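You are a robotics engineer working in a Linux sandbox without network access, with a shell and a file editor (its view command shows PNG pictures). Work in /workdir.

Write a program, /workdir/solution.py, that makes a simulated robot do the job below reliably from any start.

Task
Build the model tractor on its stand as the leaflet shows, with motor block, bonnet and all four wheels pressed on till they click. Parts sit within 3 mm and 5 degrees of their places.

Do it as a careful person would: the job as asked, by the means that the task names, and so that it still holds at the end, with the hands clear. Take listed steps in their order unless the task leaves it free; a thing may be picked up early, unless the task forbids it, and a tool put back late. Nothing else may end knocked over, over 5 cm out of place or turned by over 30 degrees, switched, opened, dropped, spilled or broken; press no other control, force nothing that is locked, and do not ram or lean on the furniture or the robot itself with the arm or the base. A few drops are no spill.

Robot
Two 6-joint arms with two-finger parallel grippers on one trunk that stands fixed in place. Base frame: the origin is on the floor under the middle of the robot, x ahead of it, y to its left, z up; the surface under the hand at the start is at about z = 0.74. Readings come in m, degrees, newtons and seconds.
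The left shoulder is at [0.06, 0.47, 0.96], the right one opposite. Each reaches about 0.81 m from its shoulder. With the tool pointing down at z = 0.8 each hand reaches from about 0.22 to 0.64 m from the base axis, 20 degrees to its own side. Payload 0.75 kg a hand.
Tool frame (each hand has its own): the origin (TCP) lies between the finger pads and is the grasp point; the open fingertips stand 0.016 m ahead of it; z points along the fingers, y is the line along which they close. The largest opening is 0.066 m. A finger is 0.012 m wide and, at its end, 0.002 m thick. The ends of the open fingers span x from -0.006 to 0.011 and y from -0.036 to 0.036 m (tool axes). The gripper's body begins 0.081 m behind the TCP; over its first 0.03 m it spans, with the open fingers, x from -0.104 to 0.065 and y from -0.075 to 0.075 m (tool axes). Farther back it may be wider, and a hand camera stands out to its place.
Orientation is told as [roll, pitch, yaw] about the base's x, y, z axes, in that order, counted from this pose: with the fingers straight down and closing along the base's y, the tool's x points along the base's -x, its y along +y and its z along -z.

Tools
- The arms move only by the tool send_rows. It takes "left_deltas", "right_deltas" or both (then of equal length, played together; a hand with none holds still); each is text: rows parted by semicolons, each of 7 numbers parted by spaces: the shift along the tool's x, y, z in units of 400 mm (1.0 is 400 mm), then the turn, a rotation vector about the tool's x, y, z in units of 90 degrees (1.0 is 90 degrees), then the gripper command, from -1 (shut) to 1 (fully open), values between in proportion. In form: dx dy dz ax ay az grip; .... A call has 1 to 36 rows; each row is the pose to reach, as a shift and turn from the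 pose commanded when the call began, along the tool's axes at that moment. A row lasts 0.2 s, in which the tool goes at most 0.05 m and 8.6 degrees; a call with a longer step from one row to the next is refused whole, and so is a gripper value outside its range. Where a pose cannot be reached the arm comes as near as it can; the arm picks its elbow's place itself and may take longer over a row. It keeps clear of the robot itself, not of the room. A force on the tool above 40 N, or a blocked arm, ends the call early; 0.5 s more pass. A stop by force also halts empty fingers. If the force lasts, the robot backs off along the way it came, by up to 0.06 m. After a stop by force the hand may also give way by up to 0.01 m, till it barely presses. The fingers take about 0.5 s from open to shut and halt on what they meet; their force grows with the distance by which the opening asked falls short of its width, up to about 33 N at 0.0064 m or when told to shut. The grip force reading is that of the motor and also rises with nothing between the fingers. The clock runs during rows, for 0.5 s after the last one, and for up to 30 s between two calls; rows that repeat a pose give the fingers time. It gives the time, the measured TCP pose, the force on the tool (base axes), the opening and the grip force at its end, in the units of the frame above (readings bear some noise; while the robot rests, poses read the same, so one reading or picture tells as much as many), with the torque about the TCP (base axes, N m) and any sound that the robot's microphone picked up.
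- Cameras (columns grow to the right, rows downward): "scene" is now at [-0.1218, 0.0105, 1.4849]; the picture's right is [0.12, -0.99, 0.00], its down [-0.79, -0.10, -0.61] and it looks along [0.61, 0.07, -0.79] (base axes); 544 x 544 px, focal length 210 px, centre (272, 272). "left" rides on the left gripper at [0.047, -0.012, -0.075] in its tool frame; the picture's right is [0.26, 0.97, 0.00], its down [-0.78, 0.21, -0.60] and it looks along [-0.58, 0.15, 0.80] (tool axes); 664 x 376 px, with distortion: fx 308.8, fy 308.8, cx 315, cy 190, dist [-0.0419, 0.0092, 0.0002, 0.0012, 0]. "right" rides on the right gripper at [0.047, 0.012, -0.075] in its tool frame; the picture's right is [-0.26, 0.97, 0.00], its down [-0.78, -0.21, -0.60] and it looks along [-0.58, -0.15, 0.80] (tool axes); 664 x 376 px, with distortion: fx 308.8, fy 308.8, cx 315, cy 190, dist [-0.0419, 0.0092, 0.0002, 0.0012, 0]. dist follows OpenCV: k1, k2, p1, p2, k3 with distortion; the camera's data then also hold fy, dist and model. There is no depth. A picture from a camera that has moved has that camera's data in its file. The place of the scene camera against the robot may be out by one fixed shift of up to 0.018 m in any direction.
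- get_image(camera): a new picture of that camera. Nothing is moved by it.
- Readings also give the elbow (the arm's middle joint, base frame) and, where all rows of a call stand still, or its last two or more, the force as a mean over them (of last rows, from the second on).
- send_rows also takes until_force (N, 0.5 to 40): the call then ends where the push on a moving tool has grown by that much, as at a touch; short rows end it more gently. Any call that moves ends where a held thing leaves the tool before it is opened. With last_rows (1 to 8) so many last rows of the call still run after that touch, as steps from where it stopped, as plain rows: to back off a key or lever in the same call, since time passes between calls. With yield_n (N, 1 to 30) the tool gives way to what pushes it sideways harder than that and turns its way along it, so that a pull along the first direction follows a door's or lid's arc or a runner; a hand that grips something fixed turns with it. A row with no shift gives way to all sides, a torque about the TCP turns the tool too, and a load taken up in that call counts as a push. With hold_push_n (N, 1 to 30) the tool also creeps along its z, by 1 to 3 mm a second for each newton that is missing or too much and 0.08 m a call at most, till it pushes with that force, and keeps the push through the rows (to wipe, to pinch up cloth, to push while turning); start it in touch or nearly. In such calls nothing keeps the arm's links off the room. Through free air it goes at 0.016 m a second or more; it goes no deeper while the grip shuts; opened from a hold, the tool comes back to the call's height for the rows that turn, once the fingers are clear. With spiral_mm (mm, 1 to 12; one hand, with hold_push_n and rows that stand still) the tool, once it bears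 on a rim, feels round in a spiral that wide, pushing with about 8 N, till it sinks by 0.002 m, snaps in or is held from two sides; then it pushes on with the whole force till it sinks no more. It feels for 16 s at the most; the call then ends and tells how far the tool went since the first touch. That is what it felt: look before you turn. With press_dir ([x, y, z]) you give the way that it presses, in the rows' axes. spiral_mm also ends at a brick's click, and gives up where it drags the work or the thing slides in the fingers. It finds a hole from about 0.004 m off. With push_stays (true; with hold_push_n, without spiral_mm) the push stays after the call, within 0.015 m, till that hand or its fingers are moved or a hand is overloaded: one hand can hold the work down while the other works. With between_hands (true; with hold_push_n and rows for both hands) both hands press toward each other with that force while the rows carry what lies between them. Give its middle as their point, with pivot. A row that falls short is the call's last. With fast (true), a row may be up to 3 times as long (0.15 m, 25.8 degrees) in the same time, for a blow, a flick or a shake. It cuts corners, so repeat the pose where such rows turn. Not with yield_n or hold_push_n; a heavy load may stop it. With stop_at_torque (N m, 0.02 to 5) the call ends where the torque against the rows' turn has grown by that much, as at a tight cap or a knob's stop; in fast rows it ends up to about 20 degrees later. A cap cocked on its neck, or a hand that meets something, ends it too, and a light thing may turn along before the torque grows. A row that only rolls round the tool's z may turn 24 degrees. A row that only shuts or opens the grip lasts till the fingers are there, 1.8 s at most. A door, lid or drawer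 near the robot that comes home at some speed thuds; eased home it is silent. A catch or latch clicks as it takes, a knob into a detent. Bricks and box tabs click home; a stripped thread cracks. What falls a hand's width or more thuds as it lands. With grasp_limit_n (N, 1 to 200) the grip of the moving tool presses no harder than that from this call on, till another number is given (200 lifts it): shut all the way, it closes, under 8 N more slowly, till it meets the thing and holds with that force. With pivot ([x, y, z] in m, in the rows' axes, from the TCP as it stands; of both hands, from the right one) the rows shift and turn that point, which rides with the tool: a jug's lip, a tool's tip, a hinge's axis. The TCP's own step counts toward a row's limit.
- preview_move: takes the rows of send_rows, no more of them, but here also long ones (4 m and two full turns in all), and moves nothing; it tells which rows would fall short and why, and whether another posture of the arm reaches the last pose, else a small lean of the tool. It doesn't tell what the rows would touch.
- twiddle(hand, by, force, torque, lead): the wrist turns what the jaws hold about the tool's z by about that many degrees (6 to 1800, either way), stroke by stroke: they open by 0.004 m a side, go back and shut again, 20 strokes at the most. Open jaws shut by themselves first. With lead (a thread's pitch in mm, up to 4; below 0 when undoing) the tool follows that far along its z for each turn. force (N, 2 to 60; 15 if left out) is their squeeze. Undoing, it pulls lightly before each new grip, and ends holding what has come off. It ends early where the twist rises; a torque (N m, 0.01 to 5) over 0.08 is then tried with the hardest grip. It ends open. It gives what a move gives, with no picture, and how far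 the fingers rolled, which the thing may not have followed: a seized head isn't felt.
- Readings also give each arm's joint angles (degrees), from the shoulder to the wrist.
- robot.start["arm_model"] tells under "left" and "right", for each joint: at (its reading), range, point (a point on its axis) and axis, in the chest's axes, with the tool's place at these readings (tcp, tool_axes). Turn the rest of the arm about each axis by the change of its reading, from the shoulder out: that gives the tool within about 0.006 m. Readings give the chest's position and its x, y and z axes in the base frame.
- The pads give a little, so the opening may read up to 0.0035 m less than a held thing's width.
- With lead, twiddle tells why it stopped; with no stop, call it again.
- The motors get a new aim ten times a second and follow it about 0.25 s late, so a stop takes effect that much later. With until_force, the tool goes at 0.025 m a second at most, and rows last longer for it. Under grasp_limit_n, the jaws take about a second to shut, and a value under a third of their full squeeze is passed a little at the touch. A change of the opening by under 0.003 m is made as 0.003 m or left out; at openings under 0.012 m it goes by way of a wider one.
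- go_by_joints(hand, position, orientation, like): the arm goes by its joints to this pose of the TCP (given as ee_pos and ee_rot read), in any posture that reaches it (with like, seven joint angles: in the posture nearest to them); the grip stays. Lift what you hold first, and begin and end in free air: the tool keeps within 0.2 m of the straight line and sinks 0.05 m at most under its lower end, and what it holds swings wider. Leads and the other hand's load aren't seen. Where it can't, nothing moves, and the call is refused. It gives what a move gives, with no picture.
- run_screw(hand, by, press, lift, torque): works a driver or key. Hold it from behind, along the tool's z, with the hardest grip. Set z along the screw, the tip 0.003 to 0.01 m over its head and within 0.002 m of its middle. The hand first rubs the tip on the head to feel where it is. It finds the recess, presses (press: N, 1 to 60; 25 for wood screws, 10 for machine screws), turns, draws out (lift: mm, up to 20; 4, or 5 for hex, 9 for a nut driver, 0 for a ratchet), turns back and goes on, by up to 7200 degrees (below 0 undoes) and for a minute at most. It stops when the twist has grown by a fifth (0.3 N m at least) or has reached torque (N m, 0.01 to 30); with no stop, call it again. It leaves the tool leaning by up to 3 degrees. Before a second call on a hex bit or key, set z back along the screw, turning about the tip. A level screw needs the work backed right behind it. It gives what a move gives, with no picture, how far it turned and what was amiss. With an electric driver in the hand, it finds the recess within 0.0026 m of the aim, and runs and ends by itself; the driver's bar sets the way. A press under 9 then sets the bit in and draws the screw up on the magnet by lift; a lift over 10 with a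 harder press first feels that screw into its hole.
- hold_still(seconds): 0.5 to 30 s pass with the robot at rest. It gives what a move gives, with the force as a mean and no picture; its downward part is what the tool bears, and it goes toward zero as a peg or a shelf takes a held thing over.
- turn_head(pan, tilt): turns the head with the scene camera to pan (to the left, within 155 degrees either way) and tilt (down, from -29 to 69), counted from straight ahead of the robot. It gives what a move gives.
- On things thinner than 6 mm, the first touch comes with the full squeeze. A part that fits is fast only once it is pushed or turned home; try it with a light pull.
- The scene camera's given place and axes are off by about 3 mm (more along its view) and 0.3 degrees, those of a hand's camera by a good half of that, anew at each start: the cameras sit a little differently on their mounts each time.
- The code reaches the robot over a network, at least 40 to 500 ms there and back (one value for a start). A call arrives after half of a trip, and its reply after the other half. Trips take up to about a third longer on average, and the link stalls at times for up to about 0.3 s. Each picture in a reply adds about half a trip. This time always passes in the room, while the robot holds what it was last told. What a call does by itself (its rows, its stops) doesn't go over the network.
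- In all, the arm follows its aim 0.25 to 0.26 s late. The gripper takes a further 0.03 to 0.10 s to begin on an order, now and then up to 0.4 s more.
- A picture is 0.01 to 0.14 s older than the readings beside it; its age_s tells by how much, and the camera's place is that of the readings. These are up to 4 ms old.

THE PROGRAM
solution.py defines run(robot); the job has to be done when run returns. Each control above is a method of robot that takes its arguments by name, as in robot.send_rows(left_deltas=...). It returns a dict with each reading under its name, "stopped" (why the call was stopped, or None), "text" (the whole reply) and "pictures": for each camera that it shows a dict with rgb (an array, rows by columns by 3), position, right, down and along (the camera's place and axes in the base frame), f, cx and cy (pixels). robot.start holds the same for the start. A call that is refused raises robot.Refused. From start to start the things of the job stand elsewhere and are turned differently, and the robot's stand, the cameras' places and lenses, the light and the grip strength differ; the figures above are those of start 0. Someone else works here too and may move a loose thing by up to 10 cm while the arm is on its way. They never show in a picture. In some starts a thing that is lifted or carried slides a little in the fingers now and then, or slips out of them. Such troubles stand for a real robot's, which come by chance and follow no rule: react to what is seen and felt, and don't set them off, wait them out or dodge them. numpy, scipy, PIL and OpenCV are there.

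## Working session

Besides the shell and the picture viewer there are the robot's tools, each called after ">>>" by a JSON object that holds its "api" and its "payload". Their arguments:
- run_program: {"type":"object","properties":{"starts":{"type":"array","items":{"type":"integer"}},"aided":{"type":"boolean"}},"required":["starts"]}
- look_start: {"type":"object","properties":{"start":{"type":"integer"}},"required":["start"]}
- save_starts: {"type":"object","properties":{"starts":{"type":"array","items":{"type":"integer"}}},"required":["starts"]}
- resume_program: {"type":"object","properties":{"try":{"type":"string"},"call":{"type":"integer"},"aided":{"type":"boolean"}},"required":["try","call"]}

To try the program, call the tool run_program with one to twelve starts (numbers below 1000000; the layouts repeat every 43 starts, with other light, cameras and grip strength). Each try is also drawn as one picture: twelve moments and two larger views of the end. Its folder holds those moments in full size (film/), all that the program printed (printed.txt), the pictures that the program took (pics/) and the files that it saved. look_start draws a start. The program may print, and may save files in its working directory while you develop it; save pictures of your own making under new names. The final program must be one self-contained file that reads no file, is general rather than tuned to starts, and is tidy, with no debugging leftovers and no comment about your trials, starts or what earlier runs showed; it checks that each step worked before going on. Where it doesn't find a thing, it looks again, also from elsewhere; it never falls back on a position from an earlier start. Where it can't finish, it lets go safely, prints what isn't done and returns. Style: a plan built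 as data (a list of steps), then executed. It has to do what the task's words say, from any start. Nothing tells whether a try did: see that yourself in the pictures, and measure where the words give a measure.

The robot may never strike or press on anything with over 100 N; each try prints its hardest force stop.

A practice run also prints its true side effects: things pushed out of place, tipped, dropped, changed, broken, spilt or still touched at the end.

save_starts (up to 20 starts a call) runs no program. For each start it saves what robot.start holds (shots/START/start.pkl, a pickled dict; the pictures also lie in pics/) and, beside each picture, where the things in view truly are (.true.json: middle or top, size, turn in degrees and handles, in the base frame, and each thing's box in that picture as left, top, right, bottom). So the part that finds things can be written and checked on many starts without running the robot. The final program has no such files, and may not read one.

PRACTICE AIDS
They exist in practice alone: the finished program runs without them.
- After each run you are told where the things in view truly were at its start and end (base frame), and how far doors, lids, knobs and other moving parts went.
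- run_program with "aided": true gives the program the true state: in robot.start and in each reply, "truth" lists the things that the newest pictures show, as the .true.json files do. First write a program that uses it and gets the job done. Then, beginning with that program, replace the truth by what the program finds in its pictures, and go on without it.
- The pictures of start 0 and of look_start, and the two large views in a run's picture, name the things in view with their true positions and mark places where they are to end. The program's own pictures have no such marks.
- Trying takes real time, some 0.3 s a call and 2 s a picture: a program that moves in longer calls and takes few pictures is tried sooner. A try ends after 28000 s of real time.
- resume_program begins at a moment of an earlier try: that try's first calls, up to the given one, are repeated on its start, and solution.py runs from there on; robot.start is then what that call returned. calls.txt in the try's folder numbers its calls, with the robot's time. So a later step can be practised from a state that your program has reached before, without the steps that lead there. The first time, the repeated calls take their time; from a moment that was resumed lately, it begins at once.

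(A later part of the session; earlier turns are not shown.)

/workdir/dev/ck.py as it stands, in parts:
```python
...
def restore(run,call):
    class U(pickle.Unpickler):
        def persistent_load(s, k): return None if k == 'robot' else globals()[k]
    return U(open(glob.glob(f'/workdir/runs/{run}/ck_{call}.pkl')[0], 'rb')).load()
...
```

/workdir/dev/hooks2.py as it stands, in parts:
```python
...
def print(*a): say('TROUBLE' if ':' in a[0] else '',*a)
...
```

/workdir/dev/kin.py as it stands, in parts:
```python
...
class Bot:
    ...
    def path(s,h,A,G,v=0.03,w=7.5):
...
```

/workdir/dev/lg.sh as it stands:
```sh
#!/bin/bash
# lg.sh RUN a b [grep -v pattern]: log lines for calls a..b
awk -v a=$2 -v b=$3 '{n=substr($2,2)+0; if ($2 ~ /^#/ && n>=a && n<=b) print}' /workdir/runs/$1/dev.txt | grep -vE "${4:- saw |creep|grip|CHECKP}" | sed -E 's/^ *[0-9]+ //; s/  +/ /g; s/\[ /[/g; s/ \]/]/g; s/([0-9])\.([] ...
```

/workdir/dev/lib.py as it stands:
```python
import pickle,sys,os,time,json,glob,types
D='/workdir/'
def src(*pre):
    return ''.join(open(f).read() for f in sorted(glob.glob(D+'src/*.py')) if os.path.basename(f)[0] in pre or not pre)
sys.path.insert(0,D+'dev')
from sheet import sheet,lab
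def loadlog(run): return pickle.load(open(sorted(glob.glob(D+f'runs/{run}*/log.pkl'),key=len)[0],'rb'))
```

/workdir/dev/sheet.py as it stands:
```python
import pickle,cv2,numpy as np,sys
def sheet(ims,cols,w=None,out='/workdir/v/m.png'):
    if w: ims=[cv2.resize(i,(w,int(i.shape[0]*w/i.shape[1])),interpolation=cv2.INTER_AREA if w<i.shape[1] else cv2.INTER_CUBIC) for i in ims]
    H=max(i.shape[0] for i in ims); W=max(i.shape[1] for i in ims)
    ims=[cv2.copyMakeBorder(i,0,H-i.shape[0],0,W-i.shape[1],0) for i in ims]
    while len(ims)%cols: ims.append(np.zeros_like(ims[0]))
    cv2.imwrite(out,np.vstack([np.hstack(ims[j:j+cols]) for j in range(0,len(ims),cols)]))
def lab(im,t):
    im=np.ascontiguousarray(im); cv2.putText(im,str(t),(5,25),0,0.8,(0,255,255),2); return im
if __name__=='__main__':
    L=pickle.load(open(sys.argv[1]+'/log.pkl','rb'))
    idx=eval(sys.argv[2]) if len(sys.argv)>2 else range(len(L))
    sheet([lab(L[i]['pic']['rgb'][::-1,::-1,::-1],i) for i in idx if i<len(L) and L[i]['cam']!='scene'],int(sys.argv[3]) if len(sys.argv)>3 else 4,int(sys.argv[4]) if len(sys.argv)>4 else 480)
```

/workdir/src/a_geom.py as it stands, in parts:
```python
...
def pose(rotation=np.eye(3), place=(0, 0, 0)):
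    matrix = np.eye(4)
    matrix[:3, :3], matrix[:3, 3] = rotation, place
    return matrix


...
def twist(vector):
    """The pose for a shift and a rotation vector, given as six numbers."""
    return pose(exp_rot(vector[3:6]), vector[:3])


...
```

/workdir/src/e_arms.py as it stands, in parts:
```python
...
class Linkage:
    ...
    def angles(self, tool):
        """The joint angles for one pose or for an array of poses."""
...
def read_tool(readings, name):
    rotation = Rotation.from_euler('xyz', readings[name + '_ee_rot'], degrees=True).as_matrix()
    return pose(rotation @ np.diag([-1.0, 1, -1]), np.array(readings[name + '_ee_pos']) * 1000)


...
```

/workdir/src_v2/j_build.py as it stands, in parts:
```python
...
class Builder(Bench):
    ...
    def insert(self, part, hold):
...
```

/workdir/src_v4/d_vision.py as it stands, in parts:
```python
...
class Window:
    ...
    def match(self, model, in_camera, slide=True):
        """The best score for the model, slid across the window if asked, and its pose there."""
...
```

```bash
cd /workdir; dev/lg.sh 016_start9 57 200 ' saw |CHECKP|creep|ways' 200; cat dev/ov.py
```

```text
#57 < sightings front wheel [414 -356 773] 3295/0.56 [674 220 747] 1519/0.36
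#57 < survey
#58 END []
#62 < inspect True rear wheel@[516 -358 791] tilt90 yaw-180 TRUE[-3 -3 -0] tilt90 yaw-86
#68 grip 0 gap 21.6 32.5
#68 < pick rear wheel@[516 -359 791] tilt90 yaw178
#69 spot [463 -285 749.25]
#76 grip 38 gap 37.8 0.7
#77 < put rear wheel@[467 -280 790] tilt132 yaw47
#78 grip 66.0 gap 65.9 0.3
#87 < inspect True rear wheel@[441 -279 763] tilt175 yaw6 TRUE[-2 -0 1] tilt174 yaw-84
#87 TRIAL rim rear wheel@[441 -279 763] tilt175 yaw6
#92 at [-0.9 5.07 -4.44]
#94 >> stopped in row 1 (right hand): the force on the tool passed its limit at 40 N (the readings are from after the stop); the commanded pose is now the measured one
#94 grip 0 gap 21.6 0.1
#97 lifted gap 0.0 TRUE[10 7 1] tilt175 yaw-84
#98 grip 44 gap 43.9 0.0
#100 grip 66.0 gap 65.9 0.2
#109 < inspect True rear wheel@[454 -272 763] tilt175 yaw-173 TRUE[-2 -0 1] tilt175 yaw-84
#109 TRIAL rim0 rear wheel@[454 -272 763] tilt175 yaw-173
#114 at [0.53 2.2 -5.17]
#116 >> stopped in row 1 (right hand): the force on the tool passed its limit at 40 N (the readings are from after the stop); the commanded pose is now the measured one
#116 grip 0 gap 0.0 0.1
#119 lifted gap 0.0 TRUE[-2 3 1] tilt175 yaw-84
#120 grip 44 gap 43.9 0.2
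#122 grip 66.0 gap 65.9 0.1
#131 < inspect True rear wheel@[457 -269 763] tilt175 yaw-173 TRUE[-3 -0 1] tilt175 yaw-84
#131 TRIAL chord rear wheel@[457 -269 763] tilt175 yaw-173
#136 >> stopped in row 8 (right hand): the force on the tool passed its limit at 46 N (the readings are from after the stop); the commanded pose is now the measured one
#136 at [-4.16 -1.1 -15.09]
#138 grip 0 gap 0.0 24.9
#141 lifted gap 0.0 TRUE[12 -6 1] tilt175 yaw-100
#142 grip 66 gap 65.9 0.1
#148 < inspect True rear wheel@[471 -272 763] tilt175 yaw178 TRUE[-2 -2 1] tilt175 yaw-100
#148 TRIAL bevel rear wheel@[471 -272 763] tilt175 yaw178
#151 >> right hand out of reach, approached as far as the arm can: row 2 (row 2: joint 4 at its end (1 is at the shoulder); short by 0.007 m and 1.0 degrees)
#152 >> right hand out of reach, approached as far as the arm can: row 3 (row 3: joint 4 at its end (1 is at the shoulder); short by 0.007 m and 1.0 degrees)
#153 >> right hand out of reach, approached as far as the arm can: row 5 (row 5: joint 4 at its end (1 is at the shoulder); short by 0.005 m and 1.0 degrees)
#153 at [-2.9 0.88 -9.2]
#155 grip 0 gap 0.0 25.9
#158 lifted gap 0.0 TRUE[8 4 1] tilt173 yaw-102
#159 grip 40 gap 40.0 0.1
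#161 grip 66.0 gap 65.9 0.0
#163 >> right hand out of reach, approached as far as the arm can: row 15 (row 15: joint 6 at its end (1 is at the shoulder); short by 0.017 m and 8.0 degrees)
#163 TROUBLE the hand was held up on its way
#163 real 661.79 cpu 77.81
# ov.py RUN 'calls' cols width [raw]
import sys; sys.path.insert(0,'/workdir/dev')
from lib import *
exec(src()); np.set_printoptions(precision=1,suppress=True,linewidth=170)
KINDS={k.name:k for k in [CHASSIS,*EASIEST_FIRST]}
def rundir(run): return glob.glob(D+f'runs/{run}')[0]
def pics(run):
    L=loadlog(run)['pics']; fs=sorted((f for f in glob.glob(rundir(run)+'/pics/*.png') if not os.path.basename(f).startswith('000') and 'scene' not in f),key=lambda f:int(os.path.basename(f).split('_')[0]))
    for p,f in zip(L,fs[-len(L):]): p['file']=f
    return L
def mk(p):
    f=p['file']
    P=Picture(dict(p['pic'],rgb=cv2.imread(f)[...,::-1].copy())); P.pose=p.get('pose2',p['pose']); P.white=p['white']; P.block(finger_model(round(p['gap'],1)),P.pose@inverse(p['mount'])); P.truth=p["truth"]; P.restore_red(); return P
def model_of(name,fitted):
    m=KINDS[name].model
    return Model(m.solids+[s.at(pl) for n,pl in fitted for s in KINDS[n].model.solids]) if fitted else m
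def overlay(P,items,k=2):
    im=cv2.resize((255*(P.rgb[...,::-1].clip(0,255)/255)**.7).astype(np.uint8),None,fx=k,fy=k,interpolation=cv2.INTER_CUBIC)
    for model,inc,col in items:
        e=visible_edges(P,model,inc,spacing=3.5)
        for q in P.project(apply(inc,e.points)): cv2.circle(im,tuple(np.rint(((q+.5)*k-.5)*8).astype(int).tolist()),8,col,-1,cv2.LINE_AA,3)
    return im
if __name__=='__main__':
    run=sys.argv[1]; L={p['call']:p for p in pics(run)}; ims=[]
    for c in eval(sys.argv[2]):
        if c not in L: continue
        p=L[c]; P=mk(p)
        items=[] if len(sys.argv)>5 else [(model_of(n,f),after,((0,255,0) if n=='chassis' else (255,0,255)) if r else (0,0,255)) for n,before,after,r,f in p.get('tried',[])]
        ims.append(lab(overlay(P,items)[::-1,::-1].copy(),f"{c} {p['cam']}"))
    sheet(ims,int(sys.argv[3]),int(sys.argv[4]))
```

```bash
cd /workdir; export OMP_NUM_THREADS=1; python3 dev/ov.py 016_start9 '[80,82,93,95,97,115,117,137,154]' 3 620 raw; python3 - <<'EOF'
import sys; sys.path.insert(0,'/workdir/dev')
from lib import *
import numpy as np
for run,ns in (('016_start2',[204,205,206]),('016_start3',[188,189,305,306]),('016_start33',[119,120,229,230,231,344,345,346])):
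    L=loadlog(run)
    for n in ns:
        name,kw,rep=L['calls'][n-1]
        print(run,n,name,list(kw),[len(v.split(';')) for v in kw.values() if isinstance(v,str)],rep.get('stopped'),[np.round(rep.get(a+'_ee_pos',0),3) for a in('left','right')])
    print([(m[1],m[2],m[3].round()) for m in L['marks'] if np.linalg.norm(m[3])>12])
EOF
```

```text
016_start2 204 send_rows ['left_deltas'] [4] None [array([0.433, 0.078, 0.819]), array([ 0.346, -0.047,  0.817])]
016_start2 205 send_rows ['right_deltas'] [1] None [array([0.433, 0.078, 0.819]), array([ 0.346, -0.047,  0.817])]
016_start2 206 send_rows ['right_deltas'] [22] None [array([0.434, 0.078, 0.819]), array([ 0.429, -0.099,  0.848])]
[(117, 'left', array([15.,  6., 31.])), (137, 'left', array([17.,  7., 28.])), (206, 'right', array([11.,  2., 25.]))]
016_start3 188 send_rows ['left_deltas'] [1] None [array([0.306, 0.36 , 1.034]), array([ 0.256, -0.106,  0.865])]
016_start3 189 send_rows ['left_deltas'] [23] None [array([0.335, 0.082, 0.845]), array([ 0.256, -0.106,  0.866])]
016_start3 305 go_by_joints ['hand', 'position', 'orientation'] [1] None [array([0.302, 0.352, 1.021]), array([ 0.406, -0.123,  0.816])]
016_start3 306 send_rows ['right_deltas'] [30] None [array([0.302, 0.352, 1.021]), array([ 0.406, -0.358,  0.806])]
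[(160, 'left', array([12.,  5., 24.])), (184, 'left', array([ 2.,  8., 14.])), (189, 'left', array([12.,  1., 25.])), (249, 'right', array([ 9., -5., 26.])), (269, 'right', array([10., -3., 25.])), (292, 'right', array([ 5., -2., 20.])), (294, 'right', array([ 3., -2., 17.])), (296, 'right', array([ 4., -2., 19.])), (304, 'right', array([ 9., -2., 25.]))]
016_start33 119 send_rows ['left_deltas'] [36] None [array([0.495, 0.23 , 0.883]), array([ 0.298, -0.361,  1.017])]
016_start33 120 send_rows ['left_deltas'] [2] None [array([0.495, 0.235, 0.883]), array([ 0.298, -0.361,  1.017])]
016_start33 229 send_rows ['left_deltas'] [8] None [array([0.407, 0.277, 0.812]), array([ 0.298, -0.359,  1.017])]
016_start33 230 get_image ['camera'] [1] None [np.int64(0), np.int64(0)]
016_start33 231 send_rows ['left_deltas'] [20] None [array([ 0.32 , -0.015,  0.823]), array([ 0.298, -0.359,  1.017])]
016_start33 344 get_image ['camera'] [1] None [np.int64(0), np.int64(0)]
016_start33 345 send_rows ['right_deltas'] [18] None [array([0.293, 0.364, 1.02 ]), array([ 0.456, -0.076,  0.892])]
016_start33 346 go_by_joints ['hand', 'position', 'orientation'] [1] None [array([0.292, 0.364, 1.02 ]), array([ 0.456, -0.075,  0.893])]
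[(120, 'left', array([ 8., -3., 25.])), (219, 'left', array([ 8., -4., 18.])), (221, 'left', array([ 5., -4., 13.])), (223, 'left', array([ 6., -4., 16.])), (231, 'left', array([10., -5., 29.])), (287, 'right', array([11., -1., 14.])), (333, 'right', array([ 8., -2., 13.])), (335, 'right', array([ 7., -1., 11.])), (337, 'right', array([10.,  1., 13.])), (345, 'right', array([10., -5., 21.]))]
```

View /workdir/v/m.png

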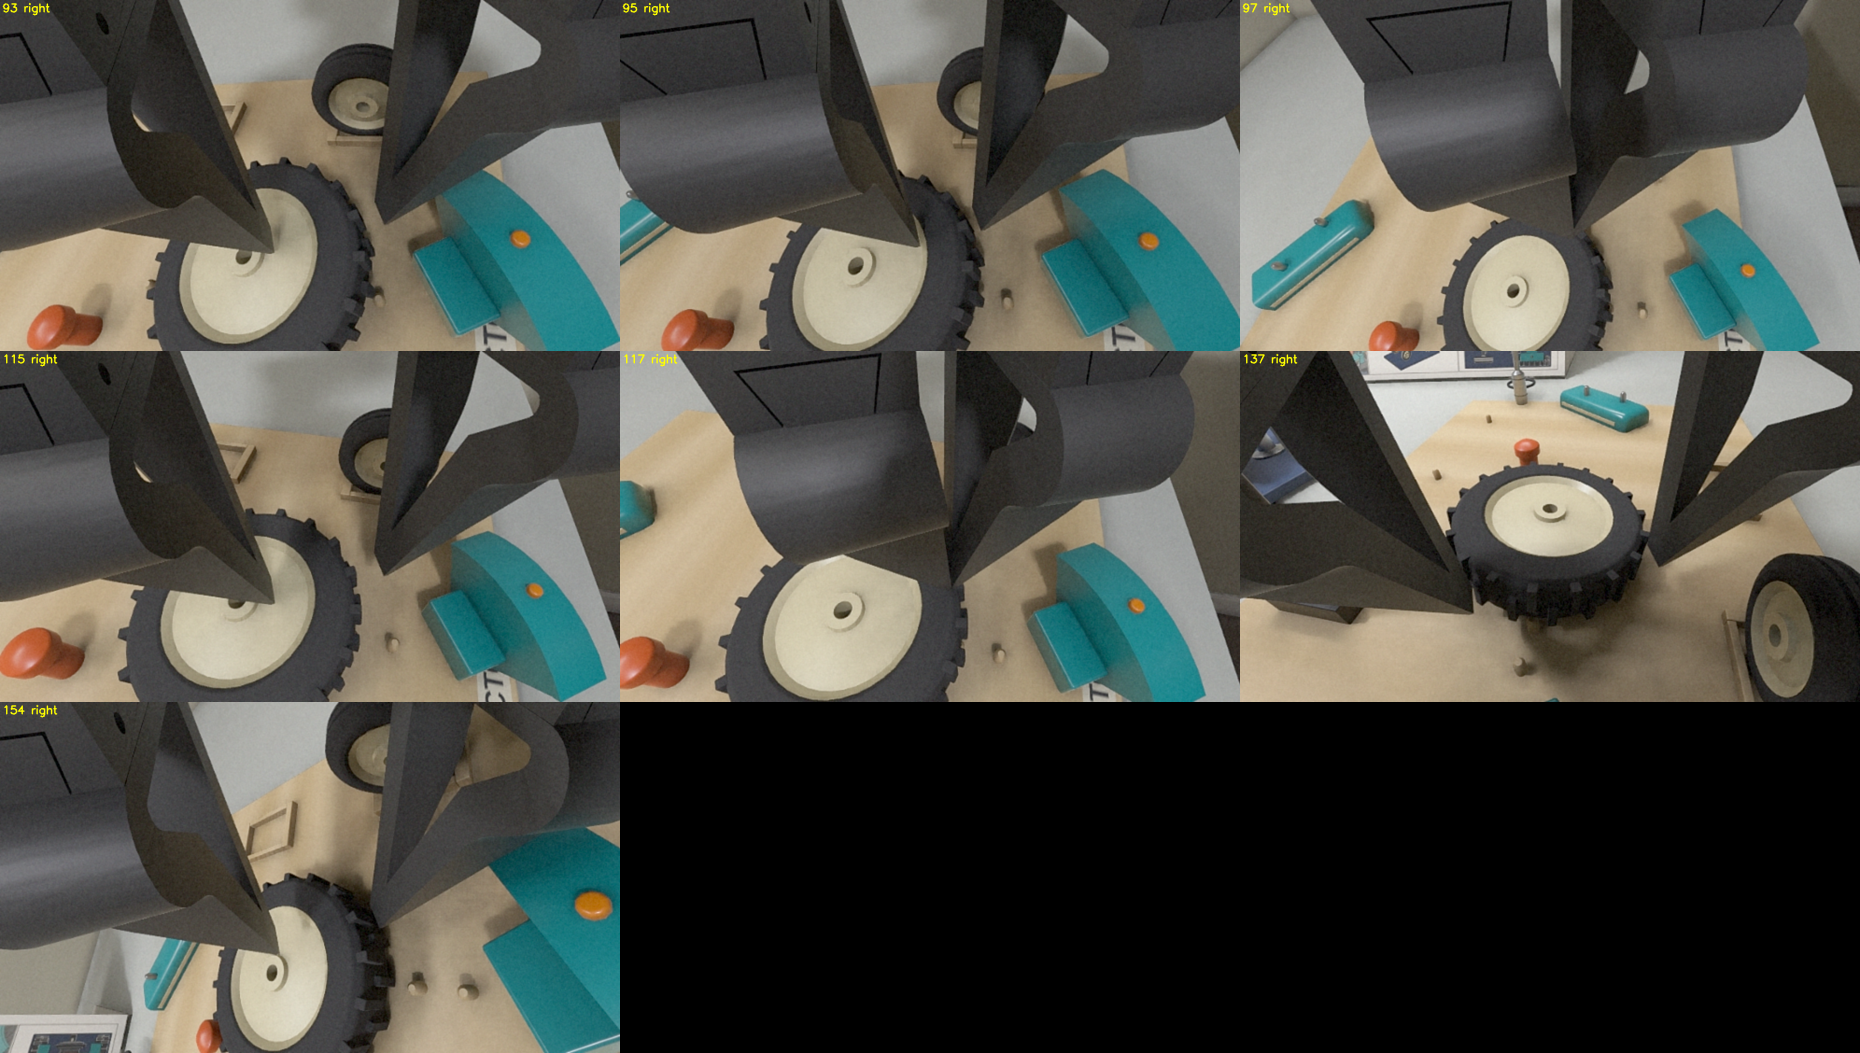

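```bash
cd /workdir; export OMP_NUM_THREADS=1; cat > /tmp/a.py <<'EOF'
exec(open('/workdir/dev/ck.py').read().split("if __name__")[0])
def aims(run):
    L=loadlog(run); b=restore(run,57); out={}; aim={}
    for n,(name,kw,rep) in enumerate(L['calls'],1):
        if name=='go_by_joints':
            aim[kw['hand']]=pose(Rotation.from_euler('xyz',kw['orientation'],degrees=True).as_matrix()@np.diag([-1.,1,-1]),np.array(kw['position'])*1000)
        if name=='send_rows':
            for a in('left','right'):
                if a+'_deltas' in kw and a in aim:
                    r=np.array(kw[a+'_deltas'].split(';')[-1].split(),float); aim[a]=aim[a]@twist(r[:6]*([400]*3+[np.pi/2]*3))
        out[n]=dict(aim)
    return L,b,out
for run,ns in (('016_start2',[(117,0),(137,0),(206,1)]),('016_start3',[(160,0),(189,0),(249,1),(304,1)]),('016_start33',[(120,0),(231,0),(345,1)])):
    L,b,A=aims(run)
    for n,k in ns:
        arm=b.arms[k]; rep=L['calls'][n-1][2]; t=read_tool(rep,arm.name); q=arm.nominal.angles(t); qa=arm.nominal.angles(A[n][arm.name])
        print(run,n,'read',t[:3,3].round(),'aim-read',(A[n][arm.name]-t)[:3,3].round(),'q',np.degrees(q).round(),'dq',np.degrees(qa-q).round(1),'F',np.round(rep[arm.name+'_ft_force']),'z',t[:3,2].round(1))
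print(np.degrees(arm.lowest),np.degrees(arm.highest))
EOF
python3 /tmp/a.py
```

```text
016_start2 117 read [425.  60. 917.] aim-read [-13.  -8. -11.] q [ 40. -49.  69.  29.  54. -66.] dq [ 1.9  0.5  1.1 -0.6 -1.3 -0.4] F [10. -7. -1.] z [-0.  -0.5 -0.9]
016_start2 137 read [427.  61. 913.] aim-read [-13. -12.  -3.] q [ 40. -49.  70.  29.  52. -67.] dq [ 2.   0.6 -0.7 -0.8  0.5  0.2] F [ 1. -1. -5.] z [-0.  -0.5 -0.9]
016_start2 206 read [429. -99. 848.] aim-read [-10.  -2. -23.] q [-30. -47.  92. -79.  43.  30.] dq [-0.7  1.8  1.3 -0.8 -1.3  1.2] F [1. 1. 3.] z [ 0.   0.8 -0.6]
016_start3 160 read [304.  57. 936.] aim-read [-11.  -7. -10.] q [ 51. -65.  91.  31.  45. -61.] dq [ 2.1  0.7  0.9 -0.9 -2.   1.1] F [ 7. -8. -0.] z [-0.  -0.5 -0.9]
016_start3 189 read [335.  82. 845.] aim-read [-12.  -1. -23.] q [  39.  -53.  105.   87.   41. -125.] dq [ 1.5  2.6  0.5  1.5 -1.4 -2.5] F [ 1. -0.  4.] z [-0.1 -0.8 -0.6]
016_start3 249 read [ 385. -132.  917.] aim-read [ -8.   6. -24.] q [-39. -66.  96. -27.  38.  60.] dq [-1.8  2.6  0.6  1.2 -1.9 -0.9] F [0. 2. 3.] z [ 0.1  0.5 -0.9]
016_start3 304 read [ 407. -122.  819.] aim-read [ -8.   4. -22.] q [-45. -43.  74.   0.  56.  38.] dq [-1.2  2.3  0.5  0.7 -1.8 -0.7] F [1. 0. 3.] z [ 0.  0. -1.]
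016_start33 120 read [495. 235. 883.] aim-read [-2. -0. -3.] q [ 34. -49.  71. -16.  65.  87.] dq [ 0.6  0.5  0.  -1.2  0.5  0.6] F [ 0.  1. -6.] z [ 0.2  0.2 -1. ]
016_start33 231 read [320. -15. 823.] aim-read [ -9.   4. -24.] q [ 62. -31.  49.  -1.  71. -15.] dq [ 0.7  2.6 -0.1 -0.1  0.3 -0. ] F [ 1. -3.  3.] z [ 0. -0. -1.]
016_start33 345 read [456. -76. 892.] aim-read [ -8.   8. -12.] q [-48. -30.  34.   8.  88.  54.] dq [-1.2  1.7 -0.9  0.1  0.4 -0.1] F [-11. -12.  -2.] z [ 0.1 -0.1 -1. ]
[-175.  -182.8   -9.2 -175.  -105.  -175. ] [175.   -8.8 166.8 175.  126.  175. ]
```

```bash
cd /workdir; export OMP_NUM_THREADS=1; cat >> /tmp/a.py <<'EOF'
print()
for run,ns in (('016_start2',[(206,1),(117,0)]),('016_start3',[(304,1)]),('016_start33',[(119,0),(120,0),(231,0)])):
    L,b,A=aims(run)
    for n,k in ns:
        arm=b.arms[k]; kw=L['calls'][n-1][1]; rows=[np.array(r.split(),float) for r in kw[arm.name+'_deltas'].split(';')]
        P=[A[n-1][arm.name]@twist(r[:6]*([400]*3+[np.pi/2]*3)) for r in rows]
        ts=[c[2].get('time_s') for c in L['calls'][n-3:n+1]]
        print(run,n,len(rows),ts,[p[:3,3].round().astype(int).tolist() for p in P[-7:]])
        nx=L['calls'][n]; print('   next',nx[0],nx[2].get(arm.name+'_ee_pos'), [ (read_tool(L['calls'][n-1][2],arm.name)[:3,3]).round()])
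EOF
python3 /tmp/a.py | tail -12; sed -n 1,3p runs/016_start33/calls.txt
```

```text
016_start2 206 22 [490.0, 491.0, 497.3, 500.0] [[405, -90, 868], [422, -100, 872], [422, -100, 872], [421, -100, 849], [420, -101, 825], [420, -101, 825], [420, -101, 825]]
   next send_rows [0.4286, -0.0992, 0.8462] [array([429., -99., 848.])]
016_start2 117 25 [None, 266.8, 273.1, 274.0] [[423, 60, 896], [421, 58, 898], [419, 56, 899], [417, 55, 901], [414, 53, 903], [412, 51, 905], [412, 51, 905]]
   next go_by_joints [0.4245, 0.0598, 0.9164] [array([425.,  60., 917.])]
016_start3 304 19 [733.5, None, 738.8, 748.8] [[400, -115, 891], [401, -115, 867], [401, -115, 843], [400, -116, 820], [399, -118, 797], [399, -118, 797], [399, -118, 797]]
   next go_by_joints [0.406, -0.1226, 0.8163] [array([ 407., -122.,  819.])]
016_start33 119 36 [299.1, 300.7, 309.3, 310.7] [[488, 190, 873], [489, 197, 874], [490, 203, 875], [491, 209, 876], [491, 216, 877], [492, 222, 878], [492, 229, 879]]
   next send_rows [0.4951, 0.2353, 0.8833] [array([495., 230., 883.])]
016_start33 120 2 [300.7, 309.3, 310.7, 311.9] [[493, 235, 880], [493, 235, 880]]
   next go_by_joints [0.4957, 0.2351, 0.8851] [array([495., 235., 883.])]
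016_start33 231 20 [617.0, None, 623.9, 634.9] [[330, 7, 844], [311, -14, 843], [311, -14, 843], [311, -13, 821], [310, -11, 799], [310, -11, 799], [310, -11, 799]]
   next go_by_joints [0.3192, -0.0137, 0.8201] [array([320., -15., 823.])]
1 1.0 s go_by_joints
2 3.6 s send_rows
3 4.8 s go_by_joints
```

```bash
cd /workdir; export OMP_NUM_THREADS=1; cat > /tmp/b.py <<'EOF'
exec(open('/tmp/a.py').read().split("for run,ns in")[0])
for run,k,a,c in (('016_start2',1,170,207),('016_start33',0,196,232)):
    L,b,A=aims(run); arm=b.arms[k]
    for n in range(a,c):
        name,kw,rep=L['calls'][n-1]
        if name=='get_image' or not (arm.name+'_deltas' in kw or kw.get('hand')==arm.name): continue
        t=read_tool(rep,arm.name); q=arm.nominal.angles(t); qa=arm.nominal.angles(A[n][arm.name])
        print(n,name[:4],len(kw.get(arm.name+'_deltas','').split(';')),t[:3,3].round(),(A[n][arm.name]-t)[:3,3].round(),np.degrees(qa-q).round(1),np.round(rep[arm.name+'_ft_force']),(rep['stopped'] or '')[-40:],'spiral' if 'spiral_mm' in kw else '')
EOF
python3 /tmp/b.py | sed -E 's/  +/ /g; s/\[ /[/g; s/ \]/]/g; s/([0-9])\.([] ])/\1\2/g'
```

```text
175 send 1 [293 -360 1022] [4 -1 2] [0.5 0.1 -0.5 0 -0.5 0.5] [4 2 2] 
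176 send 14 [401 -48 889] [4 5 8] [0.1 -0.1 -1 -0.7 -0.1 0.4] [-6 -6 2] 
178 send 15 [298 -360 1018] [-0 -1 6] [0 -0.9 -0.3 0.3 0.3 -0.2] [6 4 1] 
179 send 1 [298 -361 1017] [0 -0 6] [0 -0.7 -0.6 0.1 0.4 -0.2] [5 2 0] 
180 send 15 [336 -50 792] [2 7 6] [-0.2 -0.1 -1.1 0.1 0.2 -0.3] [-4 -6 3] 
181 send 5 [337 -47 774] [5 5 6] [0.2 -0.2 -1 0.2 0.1 -0.2] [-3 -6 2] 
182 send 6 [338 -47 768] [4 1 -2] [0.4 0.4 -0.4 0.1 -0.6 -0.3] [-4 -4 13] 
183 send 5 [339 -46 768] [-11 -1 -16] [-0.8 1.6 0.2 -0.5 -0.3 -0.5] [-4 -10 23] 
195 send 11 [347 -47 814] [-10 2 -6] [-0.8 0.4 0.5 -0.8 -0.2 0.2] [5 8 -5] 
205 send 1 [346 -47 817] [-9 2 -9] [-0.7 0.9 0.2 -0.8 -0.4 0.2] [3 4 -3] 
206 send 22 [429 -99 848] [-10 -2 -23] [-0.7 1.8 1.3 -0.8 -1.3 1.2] [1 1 3] 
197 send 1 [293 364 1018] [2 0 5] [-0.3 -0.6 -0.5 0.1 0.1 -0.3] [2 -1 -1] 
198 send 20 [310 -14 779] [4 -8 10] [0.1 -0.3 -1.3 -0.2 -0.1 0.5] [-4 7 3] 
199 send 4 [313 -25 766] [3 -7 8] [0.1 -0.2 -1.1 0 0.1 0.2] [-5 7 3] 
200 send 6 [312 -27 759] [2 -4 2] [0.2 0.2 -0.7 -0.1 -0.4 0.1] [-4 8 10] 
201 send 6 [312 -28 759] [-9 5 -18] [0.5 1.7 0.3 -0.3 0.2 -0.2] [-5 9 22] 
213 send 12 [321 -26 809] [-7 4 -9] [0.4 0.5 0.7 -0.6 0.2 0] [4 -8 -6] 
218 send 1 [321 -24 811] [-7 3 -11] [0.5 0.8 0.4 -0.7 0.1 0.2] [6 -7 -5] 
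219 send 14 [392 245 846] [-5 4 -7] [0.9 0.8 0.6 -1.9 0.7 0.6] [6 -6 -3] 
221 send 22 [406 317 841] [-1 4 -4] [0.7 0.3 -0.1 -3.4 -0.1 2.5] [7 -2 -3] 
223 send 6 [418 273 831] [-1 2 -11] [0.9 2 -0.9 -2.5 0.7 1.4] [-7 4 1] 
225 send 7 [413 278 806] [-6 5 -13] [0.9 1.8 0.2 -2.5 0.3 1.5] [3 -1 4] 
226 send 3 [411 279 799] [-6 4 -14] [1 2 0 -2.5 0.4 1.7] [2 -0 3] 
227 send 5 [409 278 783] [-6 5 -13] [0.8 1.9 0 -2.3 0.4 1.6] [0 -0 2] 
228 send 1 [409 278 783] [-6 5 -13] [0.7 1.9 -0.1 -2.2 0.5 1.2] [4 -2 3] 
229 send 8 [407 277 812] [3 1 1] [0.8 0.2 -0.6 -2.6 0.4 1.5] [-1 0 -6] 
231 send 20 [320 -15 823] [-9 4 -24] [0.7 2.6 -0.1 -0.1 0.3 -0] [1 -3 3] 
```

```bash
cd /workdir; export OMP_NUM_THREADS=1; cat > /tmp/b.py <<'EOF'
exec(open('/tmp/a.py').read().split("for run,ns in")[0])
for run,k,a,c in (('016_start2',1,183,196),('016_start33',0,201,214)):
    L,b,A=aims(run); arm=b.arms[k]
    for n in range(a,c):
        name,kw,rep=L['calls'][n-1]
        if name=='get_image': continue
        t=read_tool(rep,arm.name); q=arm.nominal.angles(t); qa=arm.nominal.angles(A[n][arm.name])
        print(n,name[:4],list(kw)[0],t[:3,3].round(),(A[n][arm.name]-t)[:3,3].round(),np.round(rep[arm.name+'_ft_force']),(rep['stopped'] or '')[-40:],'spiral' if 'spiral_mm' in kw else '')
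print(L['calls'][207][2]['text'][:1500])
EOF
python3 /tmp/b.py | sed -E 's/  +/ /g; s/\[ /[/g; s/ \]/]/g; s/([0-9])\.([] ])/\1\2/g'
```

```text
183 send right_deltas [339 -46 768] [-11 -1 -16] [-4 -10 23] 
185 send left_deltas [339 -46 768] [-11 -1 -16] [-4 -10 23] 
186 send left_deltas [339 -46 768] [-11 -1 -16] [-4 -9 23] 
187 send left_deltas [339 -46 768] [-11 -1 -16] [-5 -8 24] 
188 send left_deltas [339 -46 768] [-11 -1 -16] [-5 -9 24] 
189 send left_deltas [339 -47 768] [-11 -1 -15] [-4 -9 24] 
190 send left_deltas [339 -47 768] [-10 -1 -16] [-2 -4 -0] e commanded pose is now the measured one spiral
191 go_b hand [338 -47 768] [-10 -1 -16] [-2 -3 0] 
192 send left_deltas [339 -46 768] [-10 -1 -16] [-3 -2 0] 
193 send left_deltas [339 -46 768] [-10 -1 -16] [-2 -3 -0] 
195 send right_deltas [347 -47 814] [-10 2 -6] [5 8 -5] 
201 send left_deltas [312 -28 759] [-9 5 -18] [-5 9 22] 
203 send right_deltas [312 -28 759] [-9 5 -18] [-4 9 21] 
204 send right_deltas [312 -28 759] [-9 5 -18] [-5 10 22] 
205 send right_deltas [312 -28 759] [-9 5 -18] [-3 8 22] 
206 send right_deltas [313 -28 759] [-9 5 -18] [-4 8 23] 
207 send right_deltas [313 -28 759] [-9 5 -18] [-3 9 23] 
208 send right_deltas [312 -28 759] [-9 6 -18] [1 -2 3] e commanded pose is now the measured one spiral
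209 go_b hand [312 -28 760] [-9 6 -19] [1 -2 2] 
210 send right_deltas [312 -28 760] [-9 6 -19] [1 -3 2] 
211 send right_deltas [312 -28 760] [-9 6 -19] [1 -0 3] 
213 send left_deltas [321 -26 809] [-7 4 -9] [4 -8 -6] 
time_s: 561.3
left_ee_pos: [0.3123, -0.0278, 0.7594]
left_ee_rot: [0.0, 29.1, 85.9]
left_ft_force: [1.0, -1.7, 3.1]
left_mean force: [-3.55, 9.03, 23.03]
left_wrist_torque: [0.12, 0.07, -0.12]
left_finger_gap: 0.0
left_finger_force: 23.4
left_joint angles: [57.1, 44.4, 0.0, 87.0, 36.4, 29.5, 113.9]
left_elbow: [0.197, 0.2579, 1.132]
right_ee_pos: [0.3344, -0.1299, 0.7968]
right_ee_rot: [1.2, 1.1, -78.1]
right_ft_force: [-0.1, -0.6, 0.1]
right_mean force: [-1.18, -10.45, -2.79]
right_wrist_torque: [-0.01, 0.03, 0.0]
right_finger_gap: 0.0464
right_finger_force: 33.1
right_joint angles: [51.0, 30.1, 0.0, 100.0, 0.2, 48.3, 129.0]
right_elbow: [0.1869, -0.3129, 1.1901]
right joints allow a turn about the tool's z of: [40.0, -300.0]
the right tool went since the first touch: [-0.0013, 0.0051, -0.0001]
chest position: [-0.0001, 0.0002, 0.96]
chest axes: [[1.0, 0.0, 0.0001], [0.0, 1.0, 0.0], [-0.0001, 0.0, 1.0]]
stopped in row 10 (right hand): it sank and bears again, or is held from two sides; the commanded pose is now the measured one
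```

```bash
cd /workdir; cat > dev/en.py <<'EOF'
import re,sys,glob
def nums(s): return [float(x) for x in re.findall(r'-?\d+\.?\d*',s)]
tot={}
for d in sorted(glob.glob(f'/workdir/runs/{sys.argv[1]}_start*/dev.txt')):
    out=[]; cur=None
    for l in open(d):
        m=re.match(r' *(\d+) #(\d+) +(.*)',l)
        if not m: continue
        n,t=m.group(2),m.group(3)
        if t.startswith('FITTING'): kind=t[8:].split(' left')[0].split(' right')[0]; cur=[f"{kind[:7]}#{n}{'L' if ' left' in t else 'R'}"]; out.append(cur); first=True; spi=''
        elif t.startswith('f.push 5') and cur and first: p=nums(t.split('[')[1].split(']')[0]); first=False
        elif t.startswith('feel_round') and cur and not first: spi='~'
        elif t.startswith('f.engage'):
            q=nums(t.split('[')[1].split(']')[0]); ok='True' in t
            cur.append(f"({p[0]:.0f},{p[1]:.0f},{p[2]:.0f})"+(f"~({q[0]:.0f},{q[1]:.0f},{q[2]:.0f})" if spi else '')+('' if ok else 'X'))
            s=tot.setdefault(kind,[0,0,0]); s[0]+=1; s[1]+=not spi; s[2]+=ok; first=True; spi=''
        elif t.startswith(('f.slide_on','f.press_home')) and 'False' in t: cur.append(t.split()[0][2:]+'X'+t.split('[')[1].split(']')[0].replace('  ',' '))
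        elif t.startswith('< sits False') and cur: cur.append('NOSIT')
    print(d.split('_start')[1].split('/')[0],' | '.join(' '.join(c) for c in out if len(sys.argv)<3 or len(c)>2))
print(tot)
EOF
python3 dev/en.py 016
```

```text
0 ballast#96L (1,-3,8)~(2,2,7)X (0,1,7)~(2,12,7)X (-0,0,8)~(2,11,7)X (-0,-1,8)~(-2,-1,8)X | ballast#164L (-1,-1,8)~(-2,-9,7)X (-3,1,7)~(3,-5,8)X (-2,2,8)~(17,-1,1)X (-2,2,7)~(-1,-8,8)X | seat#232L (0,2,7)~(1,-0,-0) | mudguar#261R (0,1,1) | mudguar#289L (-0,0,5)~(-1,2,0) | roll ba#318R (-2,-5,-0) slide_onX 6.9 -6.1 -2.  (0,0,2)
12 rear wh#91L (0,0,12) | rear wh#130R (0,-0,12) | front w#192R (0,1,6) | front w#221L (-0,-0,5) | ballast#272L (1,-1,5)~(2,-4,-1) | mudguar#300L (0,1,2)
14 ballast#87L (2,1,2) | seat#133L (-1,0,6)~(0,0,-1) | mudguar#161L (1,-2,9)~(0,0,1) | mudguar#189R (1,-0,5)~(1,0,1) | roll ba#217R (-0,-1,-0)
19 motor b#147L (-0,0,8)~(-0,1,2) | grille#180L (1,1,4) | dash#207L (1,0,7)~(1,1,0) | bonnet#235R (0,-2,11)~(2,-1,5) | steerin#268R (0,1,8)~(3,2,-0) | air cle#296R (-1,-0,8)~(-0,-2,0) | exhaust#324R (0,1,8)~(14,5,-2)X (0,-1,6)~(-0,-1,1)
2 rear wh#94R (1,1,16)~(4,-2,16)X (1,2,16)~(-2,-5,15)X (-0,-1,10) | rear wh#172L (-0,0,16)~(0,0,2) | front w#250R (0,-0,4) | front w#284L (-0,-0,4) | ballast#349L (-1,-3,8)~(2,0,0) | mudguar#377L (1,-0,7)~(1,-0,1)
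26 rear wh#69L (-2,-0,12) | rear wh#107R (-0,-0,9) | front w#166R (0,1,7)~(0,2,-1) | front w#196L (2,0,4) | ballast#256L (1,4,8)~(0,-0,1) | mudguar#292L (-1,-1,2)
3 rear wh#94L (-0,0,10) | rear wh#132R (-0,2,20)~(-3,-5,18)X (0,0,15)~(1,1,4) | front w#229L (-0,-1,10)~(2,1,9)X (-2,-2,10)~(2,-0,8)X (0,1,8)~(3,2,1) | front w#303R | front w#331R (1,0,8)~(-2,1,5) | ballast#368L (1,-1,1) | mudguar#395R (-0,-0,7)~(-0,0,1)
33 rear wh#91R (-0,-0,15)~(-2,-3,4) | rear wh#138L (-0,-0,11) | front w#194R (0,-0,7)~(0,0,1) | front w#230L | front w#257L (-0,-1,10)~(0,2,4) | ballast#315L (-1,-0,6)~(-0,-0,-0) | mudguar#344R | mudguar#370L (2,-2,2) slide_onX 2.3 -3.4 2.5 (1,-1,2)
5 motor b#113L (1,-0,4) | grille#187L (-1,1,7)~(1,0,-1) | dash#235L (-1,1,7)~(1,-0,0) | bonnet#267R (-2,0,10)~(2,-1,8)X (3,1,10)~(6,4,8)X (0,-1,10)~(4,1,2) | steerin#322R (1,-2,1) | air cle#349R (-0,0,6)~(1,-1,-2) | exhaust#377R (2,-1,12)~(-0,1,4) slide_onX-1.  0.7 3.4 (-2,1,6)~(-2,1,0)
7 motor b#132L (-0,0,11)~(3,-5,8)X (0,0,2) | grille#216L (1,1,6)~(2,-2,-0) | dash#244L (-0,0,8)~(2,-0,0) | bonnet#276R | bonnet#299L (0,1,12)~(7,-4,8)X (0,1,10)~(6,-5,10)X (0,-0,11)~(4,-1,6)X (-0,1,11)~(4,-1,5)X | steerin#371R (-4,-3,5)~(-5,-9,1)X (-0,1,9)~(-2,-2,0) | air cle#412R (3,-2,-3) slide_onX 6.9 -3.7 -12.5 (0,-0,3)
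8 ballast#90L (-0,2,5)~(-0,2,-2) | seat#118L (-0,1,8)~(2,-2,-0) | mudguar#146R (-1,-1,9)~(2,-2,2) | mudguar#179L (2,-1,8)~(-0,1,0) | roll ba#208R (-1,2,8)~(1,2,-0)
9 
{'ballast': [15, 2, 7], 'seat': [3, 0, 3], 'mudguard': [12, 5, 12], 'roll bar': [4, 3, 4], 'rear wheel': [13, 7, 10], 'front wheel': [12, 5, 10], 'motor block': [4, 2, 3], 'grille': [3, 1, 3], 'dash': [3, 0, 3], 'bonnet': [8, 0, 2], 'steering wheel': [4, 1, 3], 'air cleaner': [4, 2, 4], 'exhaust': [4, 0, 3]}
```

```bash
cd /workdir; export OMP_NUM_THREADS=1; dev/lg.sh 016_start0 78 125 'creep|CHECKP|f.push' 190 | head -50; python3 dev/ov.py 016_start0 '[81,83,88,95,98,106,108,116]' 3 620
```

```text
#78 saw r chassis 0.44 826 [-0.1 -0.7 -0.4] [-0 -0 0]
#78 < refind_chassis
#78 ===== 12 fit the ballast
#83 ways 3594/0.53 3117/0.49 2794/0.47 2080/0.38
#88 saw l ballast 0.44 143 [-0.2 0.2 -0.4] [0.2 0.1 -0]
#88 < inspect True ballast@[346 89 749] tilt1 yaw-75 TRUE[1 -4 0] tilt90 yaw105
#88 < pick Hold(4 left w34 tcp[347 86 762] z[0.01 -0 -1] x[-0.3 1 -0] inpart z[0 -0 -1] y[0 1 0] p[3 0 22])
#90 saw l ballast 0.54 127 [0.2 -0 -0.5] [-0.1 0.2 -0.1]
#94 grip 0 gap 33.7 33.1
#94 < pick ballast@[345 89 748] tilt0 yaw-75
#96 saw l ballast 0.5 182 [0.4 0.1 0.2] [-0.1 0.1 0]
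#96 FITTING ballast left z [0.02 0 -1] x [-1 0 -0]
#98 saw l ballast 0.23 184 [0.1 0 0] [-0.1 0.3 -0]
#98 saw l chassis 0.49 690 [-0.8 -0.3 0] [-0.2 0.1 0.1]
#98 f.watch True [-0.9 -0.5 33.9] r[0.1 0.6 -0.2] F [-5 11 -1] 
#104 >> the left tool went since the first touch: [0.001, 0.0049, -0.0007]
#105 feel_round went [1.5 5 -0.8] press [-0.22 0.43 -0.87] dt 18
#105 f.engage False [2.3 2.3 6.9] r[-0.4 -1.3 0.7] F [-3 6 3] 
#107 saw l ballast 0.23 181 [-0 0 -0] [-0.1 0.2 -0]
#107 saw l chassis 0.5 684 [-0.3 -0.2 0.4] [-0.1 0.1 -0]
#107 f.watch True [2.1 1 28] r[-0.4 -1.1 0.6] F [0 -2 -6] 
#109 saw r chassis 0.5 494 [-1.4 -2 1.6] [-0.1 0.3 0]
#109 saw r ballast 0.33 95 [0.5 -0.2 0.2] [0 -0 -0]
#110 f.witness True [2.9 -0.5 30.8] r[-0.7 -1.4 0.6] F [2 -3 -5] 
#116 >> the left tool went since the first touch: [0.0025, 0.0114, -0.0008]
#117 feel_round went [2.5 11.4 -0.8] press [-0.22 0.43 -0.87] dt 13
#117 f.engage False [2.4 12.3 6.6] r[0.2 -0.3 1.1] F [-1 0 5] 
#119 saw l ballast 0.31 181 [-0.3 0 -0.2] [-0.1 0.1 -0]
#119 saw l chassis 0.51 642 [-0 -0.2 0.2] [-0.1 0 -0]
#119 f.watch True [2.4 11.8 29.1] r[0.1 -0.3 1.3] F [0 -1 -7] 
#121 saw r chassis 0.49 521 [-0.9 -1.4 1] [-0.1 0.2 0.1]
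#121 saw r ballast 0.31 100 [0.2 0 0.6] [0 -0.1 0.2]
#122 f.witness True [3 10.5 31.8] r[-0.3 -0.6 1.5] F [1 -3 -5] 
```

View /workdir/v/m.png

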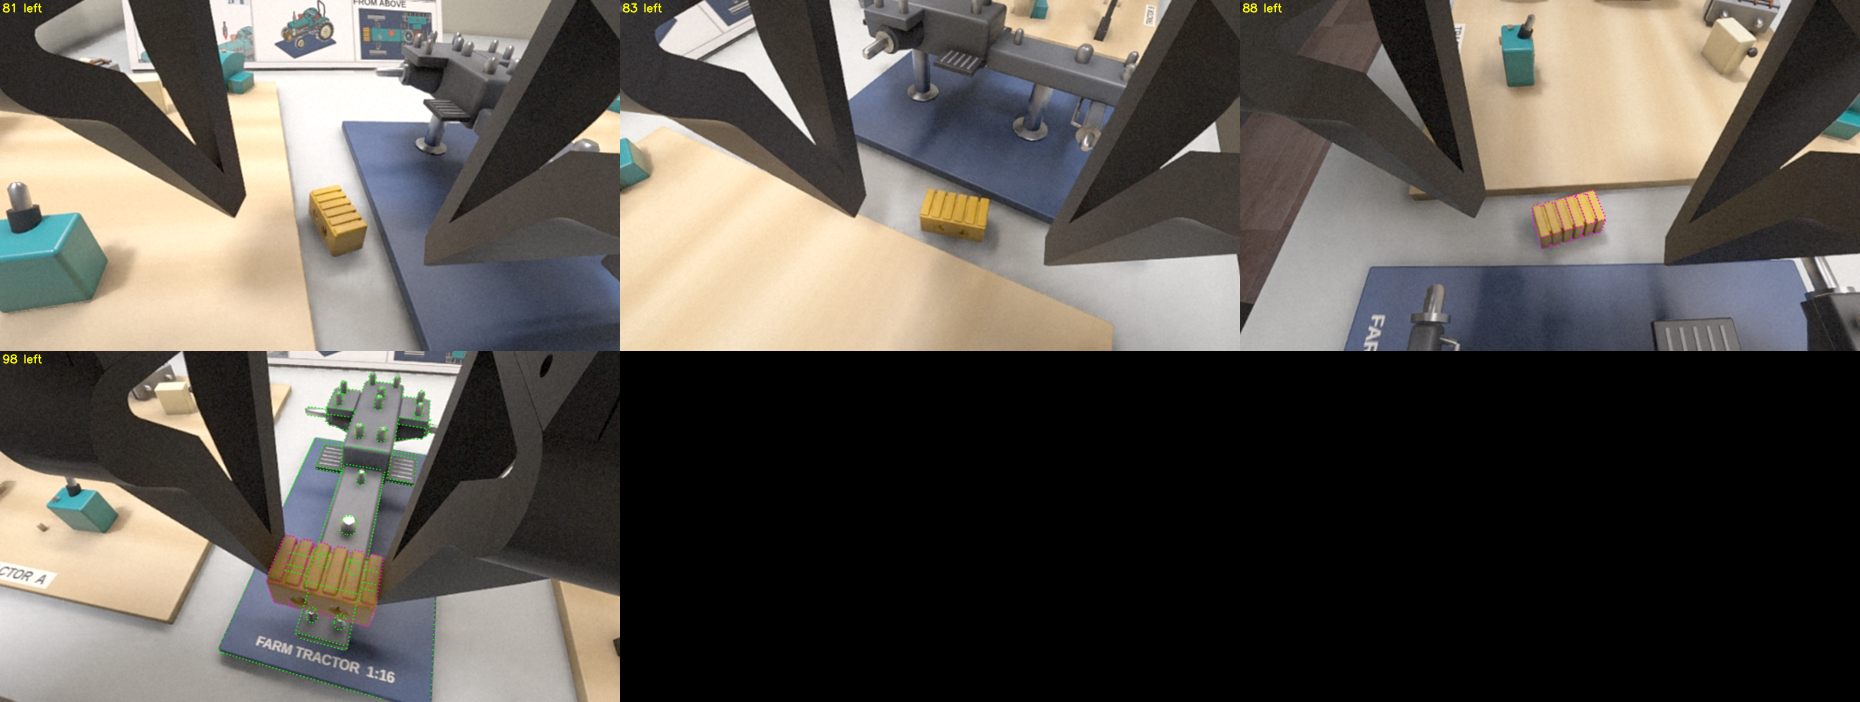

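```bash
cd /workdir; export OMP_NUM_THREADS=1; dev/lg.sh 016_start0 143 166 'creep|CHECKP|f.push|saw' 190 | head -20; echo; dev/lg.sh 016_start7 259 312 'creep|CHECKP|saw . chassis' 190;  python3 dev/ov.py 016_start7 '[262,264,278,288,291,293,299,301,310]' 3 620
```

```text
#148 grip 50 gap 49.5 0.0
#149 < put ballast@[371 149 758] tilt0 yaw-1
#149 TROUBLE fit the ballast: the ballast does not go on
#150 grip 66.0 gap 65.7 0.0
#152 < refind_chassis
#156 ways 3427/0.55 2767/0.47 2678/0.48 1900/0.37
#156 < inspect True ballast@[371 149 758] tilt2 yaw-180 TRUE[2 -5 0] tilt90 yaw179
#156 < pick Hold(4 left w34 tcp[374 149 772] z[0.03 0.01 -1] x[-1 -0 -0] inpart z[0 0 -1] y[-0 -1 0] p[-3 -0 22])
#162 grip 0 gap 33.7 33.3
#162 < pick ballast@[371 150 758] tilt2 yaw179
#164 FITTING ballast left z [-0.01 0.01 -1] x [-1 0 0]
#166 f.watch True [3 1.6 34.3] r[0.4 -0.1 -0.2] F [-5 9 -1] 

#259 saw l dash 0.41 188 [0.4 -0.3 0.6] [-0.3 -0.1 -0.1]
#259 < sits True dash@[378 6 842] tilt0 yaw-180 TRUE[-3 1 -0] tilt0 yaw-179
#259 ===== 5 fit the bonnet
#264 ways 8243/0.42 7434/0.35 4911/0.36 4717/0.34
#268 saw r bonnet 0.34 208 [0.2 -0.1 -0.4] [0 -0.2 0.1]
#268 < inspect True bonnet@[657 -317 752] tilt1 yaw117 TRUE[-1 2 -1] tilt0 yaw116
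#268 < pick Hold(76 right w33 tcp[655 -320 764] z[0.2 0.1 -0.97] x[0.4 -0.9 0] inpart z[0 -0.2 -1] y[-0 1 -0.2] p[-2 3 23])
#270 saw r bonnet 0.38 230 [1.4 -0.9 -1.5] [0.2 -0.5 0.1]
#274 grip 0 gap 32.6 29.5
#274 < pick bonnet@[658 -315 751] tilt12 yaw117
#276 saw r bonnet 0.42 233 [-0 0.2 2.1] [2.4 1.2 -0.1]
#276 FITTING bonnet right z [-0.02 0.06 -1] x [1 0 -0]
#278 saw r bonnet 0.39 277 [-1.3 -1 0.8] [10 -0.1 -0.1]
#278 f.watch True [-0.9 -0.3 31] r[10.2 0.2 -0.2] F [1 -0 1] 
#283 f.push 5 [0.8 0.5 4.6] r[0.7 0.2 0.2] F [-2 -4 1] 
#284 >> the right tool went since the first touch: [0.005, -0.008, 0.0072] | heard: snap | stopped in row 10 (right hand): the held thing left the tool; the commanded pose is now the measure
#287 grip 66.0 gap 66.0 0.2
#289 saw l bonnet 0.34 239 [0.6 -0.3 0] [1.2 0.2 -0.2]
#289 < sits True bonnet@[325 5 847] tilt1 yaw-180 TRUE[-3 2 0] tilt0 yaw-180
#289 TROUBLE fit the bonnet: the bonnet slipped out of the fingers
#291 < refind_chassis
#291 < pick Hold(0 left w33 tcp[328 5 854] z[0 -0.02 -1] x[1 0 0] inpart z[0 -0 -1] y[0 1 0] p[-2 0 18])
#293 saw l bonnet 0.29 260 [0.8 -0.7 1.9] [-0 -0.1 -0.2]
#297 grip 0 gap 32.6 29.4
#297 < pick bonnet@[325 6 848] tilt1 yaw-180
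#298 >> heard: pop
#299 saw l bonnet 0.27 310 [0.9 -0.3 0.2] [1 0.6 -0.5]
#299 FITTING bonnet left z [-0.01 0.02 -1] x [1 0 -0]
#301 saw l bonnet 0.29 310 [-0 -0 -0] [0.1 -0.1 -0.1]
#301 f.watch True [-2.7 5.4 31.4] r[0.8 0.2 -0] F [-6 12 -3] 
#306 f.push 5 [0.3 0.7 12.2] r[0.3 0.2 -0.1] F [-2 4 17] 
#307 >> the left tool went since the first touch: [-0.0061, 0.0043, -0.0048] | stopped in row 10 (left hand): it sank and bears again, or is held from two sides; the commanded pose is now th
#308 feel_round went [-6.4 4.4 -4.7] press [-0.17 0.33 -0.93] dt 18
#308 f.engage False [6.7 -3.8 7.5] r[-0.7 0.2 1.2] F [-2 5 2] 
#310 saw l bonnet 0.29 348 [0.5 0.2 -0.4] [0.1 7.6 0.5]
#310 f.watch True [4.7 -2.5 22.5] r[-1.2 7.7 3] F [3 -2 -5] 
#311 grip 66.0 gap 65.6 0.1
```

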